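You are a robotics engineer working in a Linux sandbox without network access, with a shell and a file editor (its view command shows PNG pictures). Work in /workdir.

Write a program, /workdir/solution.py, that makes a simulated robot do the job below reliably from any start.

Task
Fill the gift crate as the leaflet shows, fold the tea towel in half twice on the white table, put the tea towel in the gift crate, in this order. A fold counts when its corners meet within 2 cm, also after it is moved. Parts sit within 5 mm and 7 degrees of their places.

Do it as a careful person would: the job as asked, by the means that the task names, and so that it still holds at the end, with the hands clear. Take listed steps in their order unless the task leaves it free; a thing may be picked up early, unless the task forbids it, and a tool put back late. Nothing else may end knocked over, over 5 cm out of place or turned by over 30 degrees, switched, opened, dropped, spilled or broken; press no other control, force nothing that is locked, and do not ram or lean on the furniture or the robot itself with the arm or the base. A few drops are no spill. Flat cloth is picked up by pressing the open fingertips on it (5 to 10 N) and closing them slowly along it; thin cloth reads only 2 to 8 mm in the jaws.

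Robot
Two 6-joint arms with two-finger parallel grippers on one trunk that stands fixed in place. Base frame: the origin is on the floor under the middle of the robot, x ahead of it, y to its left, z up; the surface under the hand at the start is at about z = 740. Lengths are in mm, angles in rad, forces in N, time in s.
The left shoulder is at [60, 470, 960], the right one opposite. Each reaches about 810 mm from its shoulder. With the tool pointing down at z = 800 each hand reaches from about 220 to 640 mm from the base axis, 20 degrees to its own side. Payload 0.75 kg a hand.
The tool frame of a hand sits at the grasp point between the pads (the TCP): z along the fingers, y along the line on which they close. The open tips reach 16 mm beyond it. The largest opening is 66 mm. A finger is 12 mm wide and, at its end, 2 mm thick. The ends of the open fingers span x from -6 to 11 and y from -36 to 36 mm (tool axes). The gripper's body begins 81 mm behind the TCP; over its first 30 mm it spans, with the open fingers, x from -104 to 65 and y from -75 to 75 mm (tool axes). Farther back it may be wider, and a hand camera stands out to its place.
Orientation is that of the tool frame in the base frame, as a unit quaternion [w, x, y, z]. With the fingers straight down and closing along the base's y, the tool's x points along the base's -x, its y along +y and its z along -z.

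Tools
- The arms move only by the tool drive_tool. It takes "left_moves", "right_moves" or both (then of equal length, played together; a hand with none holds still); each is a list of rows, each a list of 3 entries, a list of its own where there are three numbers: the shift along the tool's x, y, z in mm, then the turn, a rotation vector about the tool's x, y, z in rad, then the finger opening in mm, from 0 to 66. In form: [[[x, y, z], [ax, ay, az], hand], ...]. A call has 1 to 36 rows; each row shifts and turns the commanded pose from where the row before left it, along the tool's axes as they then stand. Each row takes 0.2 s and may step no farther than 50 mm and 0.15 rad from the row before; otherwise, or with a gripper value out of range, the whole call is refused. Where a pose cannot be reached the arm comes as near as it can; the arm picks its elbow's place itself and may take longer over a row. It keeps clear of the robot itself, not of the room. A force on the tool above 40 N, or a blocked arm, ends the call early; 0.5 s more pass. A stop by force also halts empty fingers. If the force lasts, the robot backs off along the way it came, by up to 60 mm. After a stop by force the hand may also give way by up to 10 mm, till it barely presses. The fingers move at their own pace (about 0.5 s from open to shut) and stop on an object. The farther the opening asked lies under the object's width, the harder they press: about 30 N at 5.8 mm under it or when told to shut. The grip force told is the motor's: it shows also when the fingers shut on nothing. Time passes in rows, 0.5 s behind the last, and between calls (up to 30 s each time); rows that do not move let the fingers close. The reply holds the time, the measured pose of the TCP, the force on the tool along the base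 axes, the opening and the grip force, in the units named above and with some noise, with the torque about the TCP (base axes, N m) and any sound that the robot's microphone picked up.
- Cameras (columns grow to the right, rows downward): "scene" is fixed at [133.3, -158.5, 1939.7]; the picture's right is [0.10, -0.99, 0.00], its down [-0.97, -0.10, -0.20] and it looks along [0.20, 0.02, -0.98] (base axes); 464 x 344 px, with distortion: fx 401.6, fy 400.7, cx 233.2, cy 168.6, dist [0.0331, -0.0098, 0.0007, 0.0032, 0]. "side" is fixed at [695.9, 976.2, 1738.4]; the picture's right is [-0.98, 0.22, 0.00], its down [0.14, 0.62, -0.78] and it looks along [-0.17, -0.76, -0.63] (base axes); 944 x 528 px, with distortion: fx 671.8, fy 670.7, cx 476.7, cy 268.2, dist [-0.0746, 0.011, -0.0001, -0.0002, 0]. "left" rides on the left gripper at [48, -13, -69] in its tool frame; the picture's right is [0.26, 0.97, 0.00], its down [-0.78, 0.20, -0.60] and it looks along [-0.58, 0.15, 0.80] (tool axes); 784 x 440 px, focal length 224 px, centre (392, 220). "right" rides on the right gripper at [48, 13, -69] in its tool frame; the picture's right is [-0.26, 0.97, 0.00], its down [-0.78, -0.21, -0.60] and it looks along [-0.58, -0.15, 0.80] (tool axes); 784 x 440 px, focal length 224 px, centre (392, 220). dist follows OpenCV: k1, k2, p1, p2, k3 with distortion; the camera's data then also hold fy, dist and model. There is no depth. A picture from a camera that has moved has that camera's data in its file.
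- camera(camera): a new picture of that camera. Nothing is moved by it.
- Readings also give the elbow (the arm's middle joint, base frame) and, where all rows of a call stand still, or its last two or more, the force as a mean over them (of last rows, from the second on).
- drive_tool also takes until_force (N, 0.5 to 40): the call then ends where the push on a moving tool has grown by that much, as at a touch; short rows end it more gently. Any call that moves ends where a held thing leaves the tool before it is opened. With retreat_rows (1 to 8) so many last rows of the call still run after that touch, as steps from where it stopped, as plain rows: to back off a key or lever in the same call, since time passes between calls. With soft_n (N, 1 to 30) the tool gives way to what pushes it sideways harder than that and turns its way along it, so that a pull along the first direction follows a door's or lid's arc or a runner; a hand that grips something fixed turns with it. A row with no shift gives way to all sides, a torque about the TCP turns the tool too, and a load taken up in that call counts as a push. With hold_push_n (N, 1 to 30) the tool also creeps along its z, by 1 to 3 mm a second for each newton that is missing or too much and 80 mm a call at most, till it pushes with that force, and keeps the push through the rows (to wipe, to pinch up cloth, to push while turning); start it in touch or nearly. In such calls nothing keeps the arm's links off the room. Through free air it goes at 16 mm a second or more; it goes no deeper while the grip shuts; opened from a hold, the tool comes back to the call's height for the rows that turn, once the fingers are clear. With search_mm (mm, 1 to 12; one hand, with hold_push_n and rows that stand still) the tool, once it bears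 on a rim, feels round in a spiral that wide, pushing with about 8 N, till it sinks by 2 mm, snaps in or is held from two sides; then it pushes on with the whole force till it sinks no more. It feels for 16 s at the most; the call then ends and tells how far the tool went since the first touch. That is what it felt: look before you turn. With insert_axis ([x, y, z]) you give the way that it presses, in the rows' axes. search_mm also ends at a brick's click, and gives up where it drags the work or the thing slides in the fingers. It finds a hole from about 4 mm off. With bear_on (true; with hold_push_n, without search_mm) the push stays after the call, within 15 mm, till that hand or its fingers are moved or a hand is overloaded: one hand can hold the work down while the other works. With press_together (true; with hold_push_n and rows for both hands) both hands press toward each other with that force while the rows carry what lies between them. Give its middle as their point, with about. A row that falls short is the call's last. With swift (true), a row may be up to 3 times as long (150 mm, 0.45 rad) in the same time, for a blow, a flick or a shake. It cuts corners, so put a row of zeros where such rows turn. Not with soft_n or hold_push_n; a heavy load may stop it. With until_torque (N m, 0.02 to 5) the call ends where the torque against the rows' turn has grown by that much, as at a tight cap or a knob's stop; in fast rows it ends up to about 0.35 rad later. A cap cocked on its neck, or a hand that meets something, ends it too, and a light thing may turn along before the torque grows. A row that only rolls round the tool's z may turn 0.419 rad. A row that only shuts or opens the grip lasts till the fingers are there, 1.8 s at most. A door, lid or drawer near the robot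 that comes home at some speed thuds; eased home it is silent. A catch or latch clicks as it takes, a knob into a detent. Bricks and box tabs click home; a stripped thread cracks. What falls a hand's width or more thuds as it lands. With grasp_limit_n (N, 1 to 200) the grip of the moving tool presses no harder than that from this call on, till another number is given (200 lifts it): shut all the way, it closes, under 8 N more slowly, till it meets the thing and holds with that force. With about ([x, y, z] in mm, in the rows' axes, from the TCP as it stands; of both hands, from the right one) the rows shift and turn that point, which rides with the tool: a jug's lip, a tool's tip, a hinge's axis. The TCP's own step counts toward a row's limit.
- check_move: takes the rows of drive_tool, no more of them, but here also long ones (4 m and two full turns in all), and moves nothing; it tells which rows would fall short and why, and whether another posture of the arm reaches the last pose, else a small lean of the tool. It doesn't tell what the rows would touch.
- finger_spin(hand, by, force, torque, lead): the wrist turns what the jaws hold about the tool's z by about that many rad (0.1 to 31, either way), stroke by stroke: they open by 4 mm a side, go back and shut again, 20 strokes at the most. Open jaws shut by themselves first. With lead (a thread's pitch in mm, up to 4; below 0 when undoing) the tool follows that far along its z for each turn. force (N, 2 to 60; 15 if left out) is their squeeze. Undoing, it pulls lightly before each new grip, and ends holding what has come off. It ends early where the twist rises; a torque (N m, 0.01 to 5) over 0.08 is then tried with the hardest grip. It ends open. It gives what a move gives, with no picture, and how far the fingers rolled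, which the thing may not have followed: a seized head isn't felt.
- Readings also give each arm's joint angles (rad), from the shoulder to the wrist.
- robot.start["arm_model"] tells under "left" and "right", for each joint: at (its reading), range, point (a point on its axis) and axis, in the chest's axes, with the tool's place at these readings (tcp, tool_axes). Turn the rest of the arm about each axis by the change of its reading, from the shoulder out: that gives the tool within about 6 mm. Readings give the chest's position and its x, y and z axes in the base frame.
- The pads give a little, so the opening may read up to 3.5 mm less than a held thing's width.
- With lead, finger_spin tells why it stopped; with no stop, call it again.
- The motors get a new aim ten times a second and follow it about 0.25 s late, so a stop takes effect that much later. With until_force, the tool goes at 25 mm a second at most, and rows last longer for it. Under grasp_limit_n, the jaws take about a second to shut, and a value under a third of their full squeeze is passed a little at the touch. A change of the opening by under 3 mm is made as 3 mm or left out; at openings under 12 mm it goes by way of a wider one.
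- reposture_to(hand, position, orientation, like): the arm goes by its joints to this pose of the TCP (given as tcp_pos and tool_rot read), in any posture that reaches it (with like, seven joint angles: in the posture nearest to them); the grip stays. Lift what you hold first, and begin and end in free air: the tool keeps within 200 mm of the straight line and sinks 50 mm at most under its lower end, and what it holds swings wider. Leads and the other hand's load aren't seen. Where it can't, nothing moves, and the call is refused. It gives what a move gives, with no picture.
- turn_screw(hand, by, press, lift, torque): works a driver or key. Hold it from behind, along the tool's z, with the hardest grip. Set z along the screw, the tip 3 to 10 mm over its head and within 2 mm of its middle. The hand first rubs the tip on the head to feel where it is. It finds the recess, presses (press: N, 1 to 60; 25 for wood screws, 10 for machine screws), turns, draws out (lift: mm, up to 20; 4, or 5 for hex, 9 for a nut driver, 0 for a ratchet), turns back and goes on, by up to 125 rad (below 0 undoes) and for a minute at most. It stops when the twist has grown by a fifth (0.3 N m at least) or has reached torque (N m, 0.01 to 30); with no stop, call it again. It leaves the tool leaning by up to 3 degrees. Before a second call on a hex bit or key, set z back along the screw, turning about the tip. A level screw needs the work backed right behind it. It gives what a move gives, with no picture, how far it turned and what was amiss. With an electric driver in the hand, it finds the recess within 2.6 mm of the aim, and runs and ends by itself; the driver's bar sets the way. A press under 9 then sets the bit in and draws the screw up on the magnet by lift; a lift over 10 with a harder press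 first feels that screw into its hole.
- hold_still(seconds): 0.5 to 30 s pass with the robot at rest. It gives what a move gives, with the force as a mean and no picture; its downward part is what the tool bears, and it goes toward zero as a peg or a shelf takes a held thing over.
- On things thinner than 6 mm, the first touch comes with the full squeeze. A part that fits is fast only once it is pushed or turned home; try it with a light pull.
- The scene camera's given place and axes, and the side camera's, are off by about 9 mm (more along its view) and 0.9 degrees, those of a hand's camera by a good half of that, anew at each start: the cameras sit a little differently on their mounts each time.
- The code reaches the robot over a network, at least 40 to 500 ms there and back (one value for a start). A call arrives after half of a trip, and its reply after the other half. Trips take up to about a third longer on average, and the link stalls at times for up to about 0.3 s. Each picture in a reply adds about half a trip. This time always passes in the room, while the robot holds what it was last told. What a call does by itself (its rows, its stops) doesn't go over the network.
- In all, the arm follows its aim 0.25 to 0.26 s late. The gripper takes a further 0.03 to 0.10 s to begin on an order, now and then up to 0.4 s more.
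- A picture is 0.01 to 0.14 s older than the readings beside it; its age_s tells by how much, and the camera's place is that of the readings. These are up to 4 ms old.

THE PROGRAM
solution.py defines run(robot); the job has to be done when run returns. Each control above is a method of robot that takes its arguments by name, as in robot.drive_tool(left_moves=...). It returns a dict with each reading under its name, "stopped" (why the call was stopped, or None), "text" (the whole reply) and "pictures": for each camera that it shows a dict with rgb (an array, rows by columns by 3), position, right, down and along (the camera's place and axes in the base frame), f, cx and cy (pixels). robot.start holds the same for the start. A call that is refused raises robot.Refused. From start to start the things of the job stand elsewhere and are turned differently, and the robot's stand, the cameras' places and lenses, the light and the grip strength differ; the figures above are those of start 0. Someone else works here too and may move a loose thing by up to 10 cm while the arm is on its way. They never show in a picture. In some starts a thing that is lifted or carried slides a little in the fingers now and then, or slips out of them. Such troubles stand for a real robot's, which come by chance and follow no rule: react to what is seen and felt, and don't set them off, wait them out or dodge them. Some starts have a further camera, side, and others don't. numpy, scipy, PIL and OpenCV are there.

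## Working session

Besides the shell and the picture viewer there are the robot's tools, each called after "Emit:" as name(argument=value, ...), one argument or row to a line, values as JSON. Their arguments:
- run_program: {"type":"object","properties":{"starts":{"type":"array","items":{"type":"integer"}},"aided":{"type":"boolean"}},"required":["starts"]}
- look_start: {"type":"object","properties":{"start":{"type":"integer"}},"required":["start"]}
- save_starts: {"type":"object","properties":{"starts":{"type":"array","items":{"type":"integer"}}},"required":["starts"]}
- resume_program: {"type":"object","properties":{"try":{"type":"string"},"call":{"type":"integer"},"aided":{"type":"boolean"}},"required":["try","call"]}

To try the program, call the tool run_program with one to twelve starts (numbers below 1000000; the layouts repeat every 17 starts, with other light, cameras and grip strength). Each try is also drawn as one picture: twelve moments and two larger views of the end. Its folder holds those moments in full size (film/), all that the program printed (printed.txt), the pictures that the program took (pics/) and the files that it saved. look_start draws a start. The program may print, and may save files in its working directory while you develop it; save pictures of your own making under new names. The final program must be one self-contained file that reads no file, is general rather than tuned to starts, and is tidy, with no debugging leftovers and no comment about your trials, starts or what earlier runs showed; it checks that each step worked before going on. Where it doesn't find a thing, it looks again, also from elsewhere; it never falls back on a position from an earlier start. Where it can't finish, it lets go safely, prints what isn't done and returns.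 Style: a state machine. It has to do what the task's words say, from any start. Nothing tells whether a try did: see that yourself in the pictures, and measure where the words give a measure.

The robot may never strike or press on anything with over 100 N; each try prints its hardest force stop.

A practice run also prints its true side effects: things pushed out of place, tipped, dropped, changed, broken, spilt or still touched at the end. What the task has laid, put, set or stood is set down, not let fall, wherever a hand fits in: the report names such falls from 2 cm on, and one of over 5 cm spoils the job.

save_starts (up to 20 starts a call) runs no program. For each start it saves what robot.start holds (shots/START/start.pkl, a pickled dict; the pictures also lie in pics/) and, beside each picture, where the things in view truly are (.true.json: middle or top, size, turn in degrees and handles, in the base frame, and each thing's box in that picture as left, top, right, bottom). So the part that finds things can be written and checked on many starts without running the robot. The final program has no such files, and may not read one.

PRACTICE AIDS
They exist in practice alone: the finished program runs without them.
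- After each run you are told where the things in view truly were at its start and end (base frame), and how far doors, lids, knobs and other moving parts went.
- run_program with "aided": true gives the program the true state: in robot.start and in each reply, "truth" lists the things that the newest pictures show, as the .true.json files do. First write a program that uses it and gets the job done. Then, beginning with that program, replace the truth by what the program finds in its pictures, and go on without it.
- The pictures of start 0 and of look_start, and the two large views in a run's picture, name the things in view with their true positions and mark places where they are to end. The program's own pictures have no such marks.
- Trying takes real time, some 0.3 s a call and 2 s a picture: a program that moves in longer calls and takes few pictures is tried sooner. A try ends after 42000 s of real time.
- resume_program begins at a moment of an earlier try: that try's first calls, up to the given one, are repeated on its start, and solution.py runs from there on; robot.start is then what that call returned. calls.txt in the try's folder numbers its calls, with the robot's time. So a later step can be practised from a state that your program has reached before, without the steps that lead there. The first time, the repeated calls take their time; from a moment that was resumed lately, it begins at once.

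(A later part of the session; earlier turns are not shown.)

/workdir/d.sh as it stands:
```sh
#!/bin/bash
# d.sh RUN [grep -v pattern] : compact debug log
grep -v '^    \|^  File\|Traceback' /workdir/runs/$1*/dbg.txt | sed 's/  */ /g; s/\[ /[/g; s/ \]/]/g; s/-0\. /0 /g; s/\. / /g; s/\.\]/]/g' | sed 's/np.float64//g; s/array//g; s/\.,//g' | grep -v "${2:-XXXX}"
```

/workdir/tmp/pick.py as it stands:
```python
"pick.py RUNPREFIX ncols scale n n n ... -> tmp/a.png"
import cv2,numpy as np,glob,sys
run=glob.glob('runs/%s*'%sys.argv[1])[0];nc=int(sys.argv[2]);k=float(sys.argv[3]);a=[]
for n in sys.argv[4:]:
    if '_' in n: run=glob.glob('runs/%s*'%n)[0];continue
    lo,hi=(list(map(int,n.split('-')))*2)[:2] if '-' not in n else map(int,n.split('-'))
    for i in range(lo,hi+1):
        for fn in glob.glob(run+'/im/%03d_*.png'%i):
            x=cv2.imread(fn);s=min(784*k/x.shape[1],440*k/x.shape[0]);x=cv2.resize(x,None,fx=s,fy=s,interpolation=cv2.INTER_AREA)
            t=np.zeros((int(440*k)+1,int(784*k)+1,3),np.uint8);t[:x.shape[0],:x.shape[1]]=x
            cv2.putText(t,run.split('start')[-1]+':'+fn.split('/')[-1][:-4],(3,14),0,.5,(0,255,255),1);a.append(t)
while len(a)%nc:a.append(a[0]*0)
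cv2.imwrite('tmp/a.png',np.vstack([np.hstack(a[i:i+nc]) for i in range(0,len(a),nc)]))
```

```bash
cd /workdir && grep -h -A3 'brink' runs/050_start*/dbg.txt | grep pressed | cut -c1-70; for s in 137 139 147 136 143 144; do echo "== $s"; ./d.sh 050_start$s ' off \|route' | grep -E '== (LIFT_TOWEL|TAKE_|SPREAD|FIRST|RESCUE_T)|TROUBLE (TAKE_|SPREAD|TURN|LIFT)|stretch|corner None' | sed -E 's/\[[0-9]+ -?[0-9]+ [0-9]+\] ?//g; s/ [0-9]+s\]/]/; s/stretch ([0-9]+).*/st\1/; s/corner None (.)[a-z]+ (\[[-0-9 ]+\]) [-0-9]+ ([0-9]+) true.*/\1\2b\3/; s/== //; s/TAKE_//' | sed -E 's/^\[[0-9]+\] (st|T\[|F\[)/\1/' | tr '\n' ' ' | cut -c1-2300; echo; done
```

```text
[719 1218s]   pressed (6.0, 19.8, array([ 13., -10.,  -0.]), 12) [433.
[769 1121s]   pressed (5.3, 5.5, array([ 9., -6.,  0.]), 12) [477. 127
[812 1304s]   pressed (4.0, 27.6, array([10., -5., -0.]), 12) [474.  7
[727 1047s]   pressed (9.1, 25.1, array([-8.,  3.,  1.]), 12) [460.  9
[644 1175s]   pressed (4.6, 32.8, array([10., -6.,  1.]), 12) [484. 13
[1015 1471s]   pressed (8.6, 32.9, array([-7.,  4.,  1.]), 11) [507.  
[773 1498s]   pressed (3.1, 32.9, array([ 9., -8., -0.]), 10) [545.  8
[1045 1327s]   pressed (6.4, 23.0, array([12., -8.,  3.]), 14) [444.  
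[619 929s]   pressed (6.4, 5.7, array([ 8., -6.,  1.]), 13) [481. 105.
== 137
[426] LIFT_TOWEL [437] DIAGONAL st455 [454] EDGE st253 [473] SPREAD T[332 150]b6 T[342 -135]b10 [480] END [493] SPREAD T[371 162]b9 T[344 -123]b4 [498] FIRST_FOLD T[554 117]b7 T[575 -84]b6 T[463 89]b23 T[491 -94]b6 [578] FOLDED [578] LIFT_TOWEL [589] DIAGONAL st220 [611] DIAGONAL st249 [647] DIAGONAL st437 [666] EDGE st251 [685] SPREAD T[508 -122]b6 [692] END [708] SPREAD F[621 49]b1 T[563 -154]b4 [715] END [733] SPREAD F[606 50]b2 T[572 -152]b5 [740] END [754] SPREAD F[587 104]b2 F[575 -184]b5 [761] END [779] SPREAD F[583 85]b1 F[591 -165]b5 [786] TROUBLE SPREAD it does not lie flat [789] RESCUE_TOWEL [793] LIFT_TOWEL [805] DIAGONAL st453 [823] EDGE st271 [842] SPREAD F[469 174]b3 T[485 -174]b9 [849] END [865] SPREAD T[480 196]b5 T[484 -201]b8 [872] TROUBLE SPREAD it does not lie flat [875] RESCUE_TOWEL [879] LIFT_TOWEL [891] DIAGONAL st453 [910] EDGE st238 [936] SPREAD T[326 108]b7 T[383 -172]b6 [943] END [956] SPREAD T[366 134]b10 T[365 -147]b6 [961] FIRST_FOLD T[552 114]b11 T[577 -83]b6 T[475 92]b8 T[492 -107]b9 

== 139
[350] LIFT_TOWEL [362] DIAGONAL st459 [378] EDGE st257 [397] SPREAD T[345 157]b9 T[347 -124]b11 [404] END [417] SPREAD T[344 142]b4 T[339 -148]b5 [422] FIRST_FOLD T[561 113]b4 T[584 -87]b6 T[472 112]b3 T[490 -88]b9 [492] FOLDED [492] LIFT_TOWEL [511] DIAGONAL st436 [529] EDGE st211 [546] SPREAD T[346 48]b6 T[392 -100]b10 [553] TROUBLE SPREAD it does not lie flat [556] RESCUE_TOWEL [560] LIFT_TOWEL [571] DIAGONAL st456 [589] EDGE st221 [606] SPREAD T[339 55]b6 T[384 -100]b8 [613] TROUBLE SPREAD it does not lie flat [616] RESCUE_TOWEL [620] LIFT_TOWEL [631] DIAGONAL st456 [649] EDGE st208 [666] SPREAD T[321 66]b4 T[363 -91]b16 [673] TROUBLE SPREAD it does not lie flat 

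== 147
[323] LIFT_TOWEL [334] DIAGONAL st458 [353] EDGE st248 [372] SPREAD T[330 158]b11 T[330 -127]b11 [379] END [392] SPREAD T[337 164]b9 T[319 -122]b4 [397] FIRST_FOLD T[568 110]b6 T[573 -93]b3 T[476 110]b3 T[491 -91]b4 [466] FOLDED [466] LIFT_TOWEL [477] DIAGONAL st218 [499] DIAGONAL st342 [522] DIAGONAL st460 [539] EDGE st234 [557] SPREAD T[334 115]b10 T[357 -70]b25 [564] TROUBLE SPREAD it does not lie flat [567] RESCUE_TOWEL [571] LIFT_TOWEL [582] DIAGONAL st446 [601] EDGE st270 [621] SPREAD F[483 114]b5 T[465 -187]b7 [628] END [641] SPREAD T[461 41]b5 T[439 -190]b7 [648] END [663] SPREAD T[552 107]b20 T[491 -96]b7 [670] END [688] SPREAD T[555 79]b10 F[650 -245]b11 [695] END [711] SPREAD F[581 92]b16 F[632 -217]b20 [718] TROUBLE SPREAD it does not lie flat [721] RESCUE_TOWEL [725] LIFT_TOWEL [736] DIAGONAL st441 [756] DIAGONAL st455 [774] EDGE st214 [791] SPREAD T[347 72]b9 T[433 -204]b8 [798] END [811] SPREAD T[338 145]b4 T[344 -145]b6 [816] FIRST_FOLD T[540 126]b4 T[567 -79]b9 T[453 118]b3 T[480 -85]b8 [897] FOLDED 

== 136
[275] LIFT_TOWEL [286] DIAGONAL [299] TROUBLE DIAGONAL it has left the fingers [302] RESCUE_TOWEL [306] LIFT_TOWEL [317] DIAGONAL st447 [337] DIAGONAL st461 [354] EDGE st233 [372] SPREAD T[254 25]b3 T[303 -261]b8 [379] END [392] SPREAD T[286 53]b6 T[271 -234]b4 [397] FIRST_FOLD T[536 10]b5 T[549 -192]b8 T[444 9]b10 T[458 -194]b9 [477] FOLDED [477] LIFT_TOWEL [487] DIAGONAL st229 [508] DIAGONAL st414 [525] EDGE [534] TROUBLE EDGE the hands cannot get there [537] RESCUE_TOWEL [541] LIFT_TOWEL [551] DIAGONAL st419 [570] DIAGONAL st459 [587] EDGE st243 [605] SPREAD T[280 10]b11 T[322 -271]b8 [612] END [625] SPREAD T[301 79]b9 T[279 -207]b11 [630] FIRST_FOLD T[530 22]b6 T[561 -165]b9 T[437 18]b6 T[471 -173]b8 [711] FOLDED 

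== 143
[570] LIFT_TOWEL [582] DIAGONAL st456 [600] EDGE st258 [627] SPREAD T[347 101]b10 T[357 -182]b10 [634] END [647] SPREAD T[361 106]b5 T[355 -185]b5 [652] FIRST_FOLD T[571 45]b8 T[576 -153]b4 T[483 46]b7 T[488 -151]b6 [721] FOLDED [721] LIFT_TOWEL [733] DIAGONAL [763] TROUBLE DIAGONAL the fingers do not catch it [766] RESCUE_TOWEL [770] LIFT_TOWEL [781] DIAGONAL [811] TROUBLE DIAGONAL the fingers do not catch it [814] RESCUE_TOWEL [818] LIFT_TOWEL [829] DIAGONAL st413 [858] DIAGONAL st464 [883] EDGE st258 [902] SPREAD T[344 62]b19 T[370 -214]b6 [909] END [922] SPREAD T[351 103]b7 T[350 -185]b8 [927] FIRST_FOLD T[562 67]b8 T[586 -121]b9 T[474 58]b7 T[503 -123]b5 [1007] FOLDED 

== 144
[283] LIFT_TOWEL [295] DIAGONAL st458 [313] EDGE st258 [332] SPREAD T[286 156]b10 T[303 -127]b10 [339] END [353] SPREAD T[292 157]b4 T[272 -131]b9 [358] FIRST_FOLD T[535 126]b5 T[567 -71]b5 T[444 123]b6 T[480 -76]b5 [438] FOLDED [438] LIFT_TOWEL [449] DIAGONAL st434 [466] EDGE st249 [485] SPREAD T[273 112]b5 T[324 -174]b6 [492] END [505] SPREAD T[296 154]b10 T[286 -133]b10 [510] FIRST_FOLD [574] TROUBLE TURN_TOWEL the fingers do not catch it [577] RESCUE_TOWEL [581] LIFT_TOWEL [592] DIAGONAL st348 [616] DIAGONAL st462 [640] EDGE st267 [659] SPREAD T[292 168]b9 T[285 -119]b8 [666] END [679] SPREAD T[288 147]b5 T[289 -144]b5 [684] FIRST_FOLD T[530 114]b2 T[547 -85]b4 T[439 114]b5 T[461 -86]b6 [765] FOLDED 
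```

```bash
cd /workdir && ./d.sh 050_start139 ' off \|route' | awk -F'[][ ]' '$2>=527 && $2<=553' | grep -v aim | cut -c1-170; python3 tmp/pick.py 050_start139 4 0.62 526-553 050_start137 668-690
```

```text
[529 704s] stretch 436.13 [1 4 9 8 19] [3.8 -8.8 1.2] [3.6 8.2 -0.7] [353 266 998] [338 177 945] [350 -164 1053] [384 -44 907]
[529 704s] == TAKE_EDGE
[530 706s] drew [2.0, 2.0] [304 290 1033] [303 -129 1031] | [302 293 956] [289 215 889] [303 -125 1012] [312 -25 849]
[531 709s] drew [2.0, 2.0] [194 291 1026] [194 -130 1028] | [193 293 948] [194 214 882] [194 -125 1008] [217 -24 847]
[532 710s] drew [2.0, 2.0] [195 290 940] [194 -128 943] | [190 295 859] [183 222 792] [194 -127 923] [214 -37 751]
[533 715s] drew [2.0, 2.0] [502 287 843] [499 -127 846] | [493 303 764] [432 225 741] [500 -128 825] [382 -31 741]
[534 715s] laid 195.3 97.29 -92.0
[535 717s] drew [2.0, 2.0] [506 171 793] [501 -125 851] | [492 225 741] [440 194 741] [502 -127 831] [373 -60 741]
[538 720s] corner left True [376 -69] 25 8 true [-3 9 1]
[542 733s] pressed (4.8, 5.8, ([2 -0 -1]), 11) [490 254 741] [436 183 741] [504 -125 838] [379 -65 741]
[544 736s] lifted [1.8] [490 254 741] [436 183 741] [504 -125 838] [383 -69 779]
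[545 740s] drew [1.8, 2.0] [400 103 1158] [400 -101 1158] | [405 48 778] [453 43 861] [401 -99 1139] [367 99 1146]
[546 741s] stretch 211.59 [2 15] [4 -9.8 3.9] [4.6 9.9 2.2] [398 54 777] [414 63 868] [394 -103 1137] [363 104 1146]
[546 741s] == SPREAD
[547 743s] drew [1.8, 2.0] [302 104 1167] [301 -102 1167] | [285 54 785] [297 36 864] [302 -100 1148] [269 100 1157]
[548 746s] drew [1.8, 2.0] [194 104 1161] [192 -103 1160] | [226 63 779] [211 43 858] [193 -101 1141] [160 103 1155]
[549 747s] drew [1.8, 2.0] [194 103 1076] [194 -101 1076] | [206 59 693] [211 30 767] [195 -99 1057] [160 101 1071]
[550 753s] drew [1.8, 2.0] [582 98 930] [581 -101 929] | [344 53 741] [424 24 741] [582 -100 910] [551 94 914]
[551 753s] laid 275.0 178.67 -44.0
[551 753s] corner None True [346 48] -31 6 true [-2 5 1]
[551 753s] corner None True [392 -100] 59 10 true [32 124 1]
[552 755s] drew [1.8, 2.0] [514 95 772] [513 -97 772] | [344 53 741] [423 24 741] [509 -100 754] [490 106 748]
[553 757s] TROUBLE SPREAD it does not lie flat
```

View /workdir/tmp/a.png

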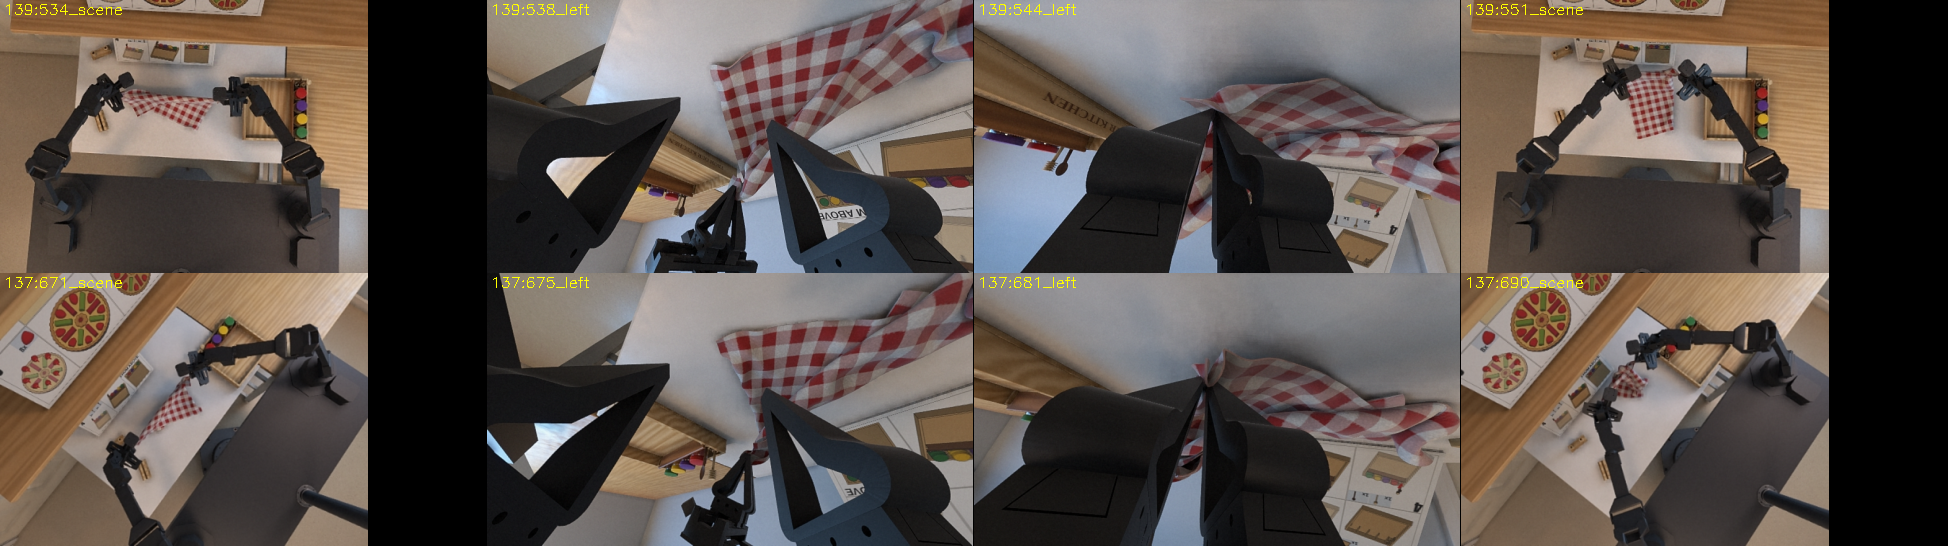

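```bash
cd /workdir && ./d.sh 050_start139 ' off \|route' | grep -E 'lifted|caught|stretch|==|lowest' | awk -F'[][ ]' '$2>=492' | cut -c1-150; python3 tmp/pick.py 050_start139 4 0.62 506-510 514 516 525 574 576 585 634 636 645 553-556
```

```text
[492 650s] == TAKE_FOLDED
[492 650s] == LIFT_TOWEL
[502 665s] lifted [0.0] [482 124 744] [473 126 742] [461 129 742] [468 114 744]
[510 679s] lifted [8.4] [471 135 743] [473 134 742] [459 137 742] [468 124 743]
[511 681s] == TAKE_DIAGONAL
[520 694s] lowest [308 41 966] 7.15 true [-3 12 -23]
[524 698s] caught 2.0 [377 124 1307] [369 83 1190] [307 63 943] [397 81 988]
[529 704s] stretch 436.13 [1 4 9 8 19] [3.8 -8.8 1.2] [3.6 8.2 -0.7] [353 266 998] [338 177 945] [350 -164 1053] [384 -44 907]
[529 704s] == TAKE_EDGE
[544 736s] lifted [1.8] [490 254 741] [436 183 741] [504 -125 838] [383 -69 779]
[546 741s] stretch 211.59 [2 15] [4 -9.8 3.9] [4.6 9.9 2.2] [398 54 777] [414 63 868] [394 -103 1137] [363 104 1146]
[546 741s] == SPREAD
[556 757s] == RESCUE_TOWEL
[560 767s] == LIFT_TOWEL
[570 782s] lifted [2.0] [344 37 754] [421 28 743] [484 -96 741] [474 119 741]
[571 785s] == TAKE_DIAGONAL
[580 797s] lowest [389 5 951] 1.12 true [-4 4 -21]
[584 802s] caught 2.2 [345 72 1305] [343 63 1137] [389 16 936] [320 83 1006]
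[589 808s] stretch 456.39 [-2 -2 0 2 5] [3.5 -2.3 0.9] [4.8 4.6 1.8] [359 309 1041] [353 123 899] [355 -180 1063] [371 -40 900]
[589 808s] == TAKE_EDGE
[604 835s] lifted [1.8] [435 198 741] [367 155 741] [502 -132 852] [374 -28 749]
[606 840s] stretch 221.05 [-6 6] [3.7 -6.1 3.8] [4.9 6.8 3.7] [395 78 779] [449 59 872] [396 -112 1152] [390 122 1132]
[606 840s] == SPREAD
[616 857s] == RESCUE_TOWEL
[620 866s] == LIFT_TOWEL
[630 886s] lifted [2.0] [335 30 758] [414 40 743] [503 -99 741] [472 132 741]
[631 888s] == TAKE_DIAGONAL
[640 901s] lowest [378 -8 961] 10.04 true [-1 6 -24]
[644 910s] caught 2.4 [343 71 1309] [336 65 1140] [369 -14 935] [335 102 1002]
[649 916s] stretch 456.97 [-2 -1 -1 1 4] [2.6 -3.2 0.9] [4.8 5.1 0.8] [351 306 1040] [337 126 892] [349 -206 1072] [374 -42 900]
[649 916s] == TAKE_EDGE
[664 948s] lifted [2.0] [461 210 750] [360 146 741] [497 -152 875] [376 -30 753]
[666 953s] stretch 208.39 [2 19] [4.3 -10.7 3.4] [5 10.8 3.8] [404 101 774] [396 36 845] [373 -120 1170] [381 125 1132]
[666 953s] == SPREAD
```

View /workdir/tmp/a.png

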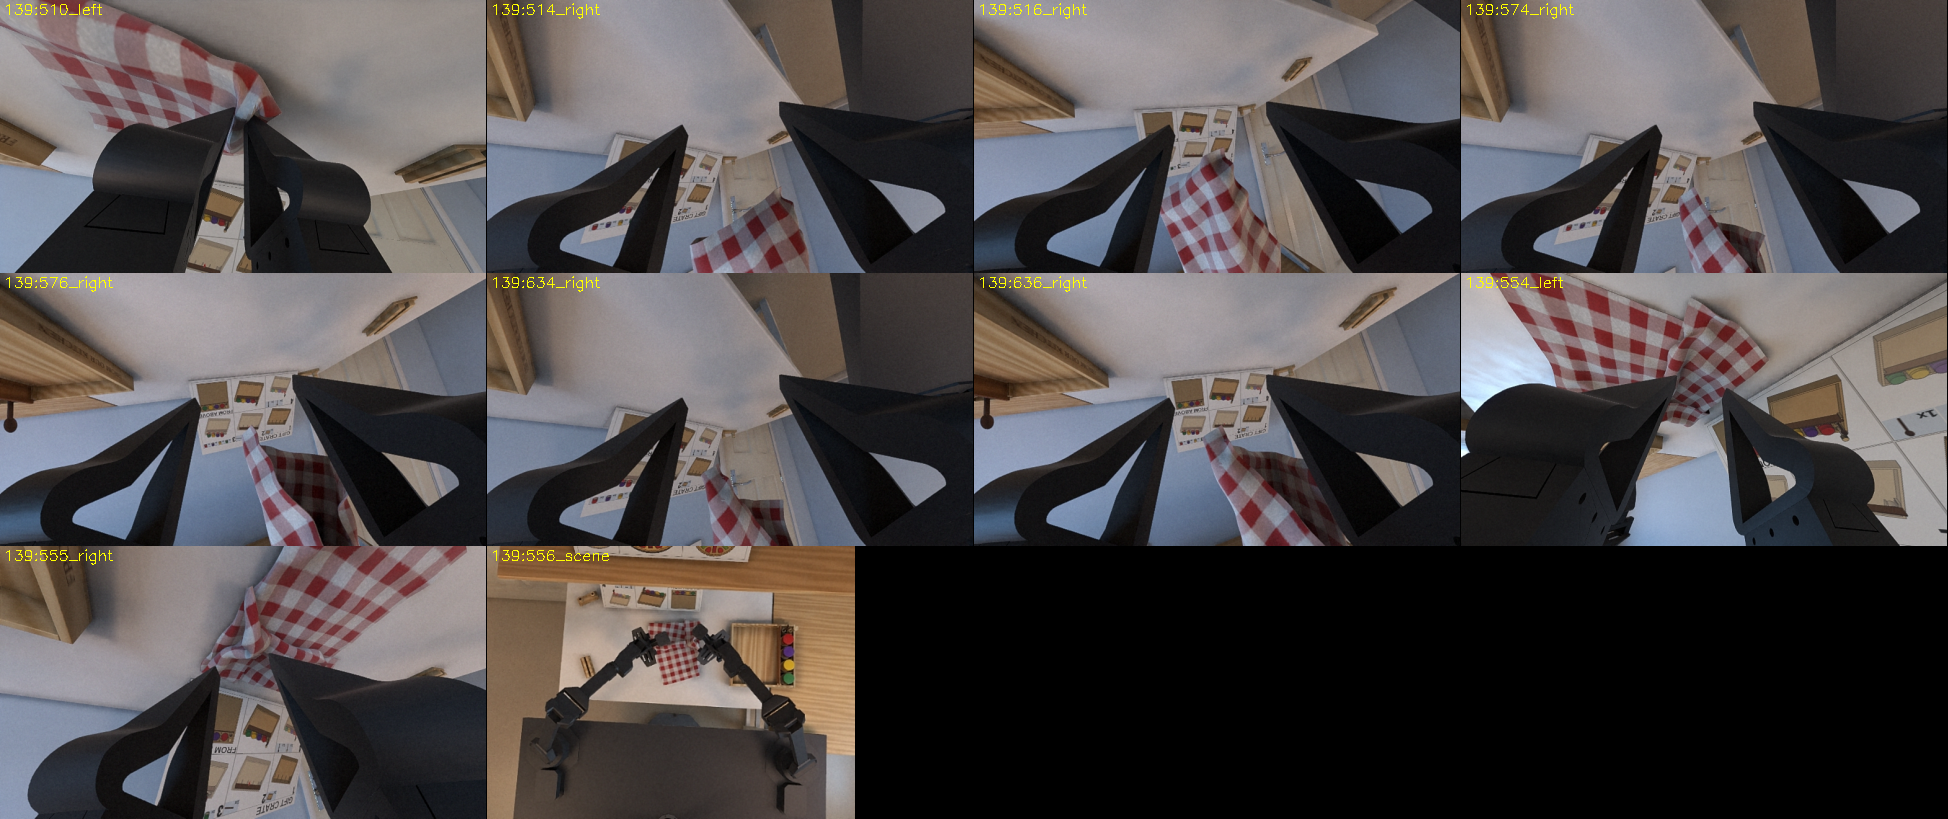

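```bash
cd /workdir && f(){ ./d.sh 050_start$1 ' off \|route' | awk -F'[][ ]' -v a=$2 -v b=$3 '$2>=a && $2<=b' | cut -c1-${4:-170}; }; f 143 721 765; f 136 286 299; f 136 525 536; f 144 535 575 | grep -v aim | cut -c1-150
```

```text
[721 991s] portrait
[721 991s] == TAKE_FOLDED
[721 991s] VARIANT -0.4 6 2.5
[721 991s] == LIFT_TOWEL
[725 996s] aim ('right', ([394 -132 743]), 115, 21)
[729 1008s] pressed (6.1, 6.6, ([1 4 3]), 12) [482 46 759] [491 62 742] [492 62 744] [489 48 759]
[730 1010s] STOP stopped in row 2 (right hand): the held thing left the tool; the commanded pose is now the measured one
[732 1011s] lifted [2.2] [480 32 759] [489 61 742] [489 61 744] [487 39 760]
[733 1014s] drew [2.2] [426 -42 969] | [445 -40 793] [439 -9 741] [457 -19 741] [418 -37 766]
[733 1014s] == TAKE_DIAGONAL
[734 1018s] drew [1.9] [355 46 1344] | [377 50 1178] [340 91 1117] [340 78 1080] [350 67 1122]
[739 1026s] drew [1.9] [355 45 1347] | [409 64 1182] [304 26 1108] [355 39 1063] [391 45 1113]
[744 1034s] drew [1.9] [354 45 1347] | [358 44 1169] [318 92 1135] [323 22 1081] [343 27 1110]
[749 1042s] drew [1.9] [355 45 1347] | [401 48 1184] [329 82 1116] [361 24 1058] [408 20 1108]
[754 1048s] drew [1.9] [353 46 1347] | [358 48 1177] [327 91 1125] [328 33 1066] [351 17 1105]
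[759 1055s] drew [1.9] [355 46 1344] | [379 43 1177] [339 87 1118] [356 26 1059] [384 12 1102]
[763 1059s] TROUBLE TAKE_DIAGONAL the fingers do not catch it
[286 418s] drew [2.6] [386 23 959] | [489 39 741] [388 40 741] [389 0 952] [360 104 796]
[286 418s] == TAKE_DIAGONAL
[287 422s] drew [2.6] [359 51 1337] | [353 72 906] [398 -14 972] [354 31 1349] [301 56 1140]
[295 432s] lowest [347 67 931] 0.93 true [4 7 -20]
[298 440s] caught 1.7 [363 106 917] [366 32 983] [352 33 1356] [296 56 1147]
[299 444s] TROUBLE TAKE_DIAGONAL it has left the fingers
[525 859s] stretch 414.47 [-3 -2 -1 3 11] [3.2 -5.6 1.2] [3.8 7.1 0.6] [350 261 1056] [354 253 1072] [394 -129 983] [367 -114 980]
[525 859s] == TAKE_EDGE
[526 861s] drew [2.0, 2.4] [259 170 1028] [258 -231 1031] | [252 178 1015] [259 167 1029] [262 -220 934] [253 -207 935]
[527 864s] drew [2.0, 2.4] [179 172 1024] [179 -233 1026] | [172 180 1011] [179 169 1025] [186 -218 928] [181 -204 929]
[528 866s] drew [2.0, 2.4] [180 171 938] [179 -232 940] | [172 181 928] [180 168 939] [185 -221 841] [181 -208 842]
[529 870s] drew [2.0, 2.4] [456 170 836] [455 -232 839] | [447 179 829] [456 165 837] [445 -222 741] [419 -207 741]
[530 870s] laid 195.3 97.29 -170.0
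[531 872s] drew [2.0, 2.4] [455 74 784] [454 -231 840] | [447 82 777] [455 68 786] [440 -250 743] [419 -224 741]
[534 877s] corner left True [419 -212] 7 19 true [1 -13 1]
[534 877s] TROUBLE TAKE_EDGE the hands cannot get there
[535 1016s] SHOVED [488 171 743] [234 54 745] [225 59 741] [496 177 741] left (-8, -6, 2) right (9, -5, 4)
[537 1018s] corner left True [226 58] -22 5 true [-1 1 1]
[539 1022s] corner right True [307 -130] 73 2 true [-73 184 5]
[544 1031s] STOP left hand out of reach, approached as far as the arm can: row 3 (row 3: the arm would meet the robot's body; short by 5.0 mm and 0.0 
[545 1033s] pressed (51.8, 0.1, ([-21 -8 10]), 1) (51.8, 0.0, ([-25 -10 6]), 1) [488 171 743] [234 54 745] [225 59 741] [496 177 741]
[548 1037s] lifted [0.0, 0.0] [489 171 743] [239 55 743] [225 58 741] [496 177 741]
[550 1040s] corner left True [225 58] -23 4 true [0 0 1]
[552 1043s] corner right True [308 -131] 73 1 true [-69 186 3]
[557 1053s] STOP left hand out of reach, approached as far as the arm can: row 3 (row 3: the arm would meet the robot's body; short by 4.0 mm and 0.0 
[558 1054s] pressed (54.7, 0.2, ([-26 -10 10]), 2) (54.9, 0.0, ([-25 -13 4]), 1) [489 171 743] [239 55 743] [225 58 741] [496 177 741]
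[561 1058s] lifted [0.0, 0.0] [489 171 743] [244 61 743] [226 59 741] [496 177 741]
[563 1061s] corner left True [227 58] -22 4 true [-1 1 1]
[565 1064s] corner right True [308 -130] 70 1 true [-64 191 3]
[570 1074s] STOP left hand out of reach, approached as far as the arm can: row 3 (row 3: the arm would meet the robot's body; short by 5.0 mm and 0.0 
[571 1076s] pressed (58.0, 0.1, ([-26 -11 10]), 1) (57.8, 0.1, ([-29 -11 0]), 2) [489 171 743] [243 61 743] [226 59 741] [496 177 741]
[574 1083s] lifted [0.0, 2.2] [489 167 743] [241 41 745] [224 55 741] [496 174 741]
[574 1083s] TROUBLE TURN_TOWEL the fingers do not catch it
```

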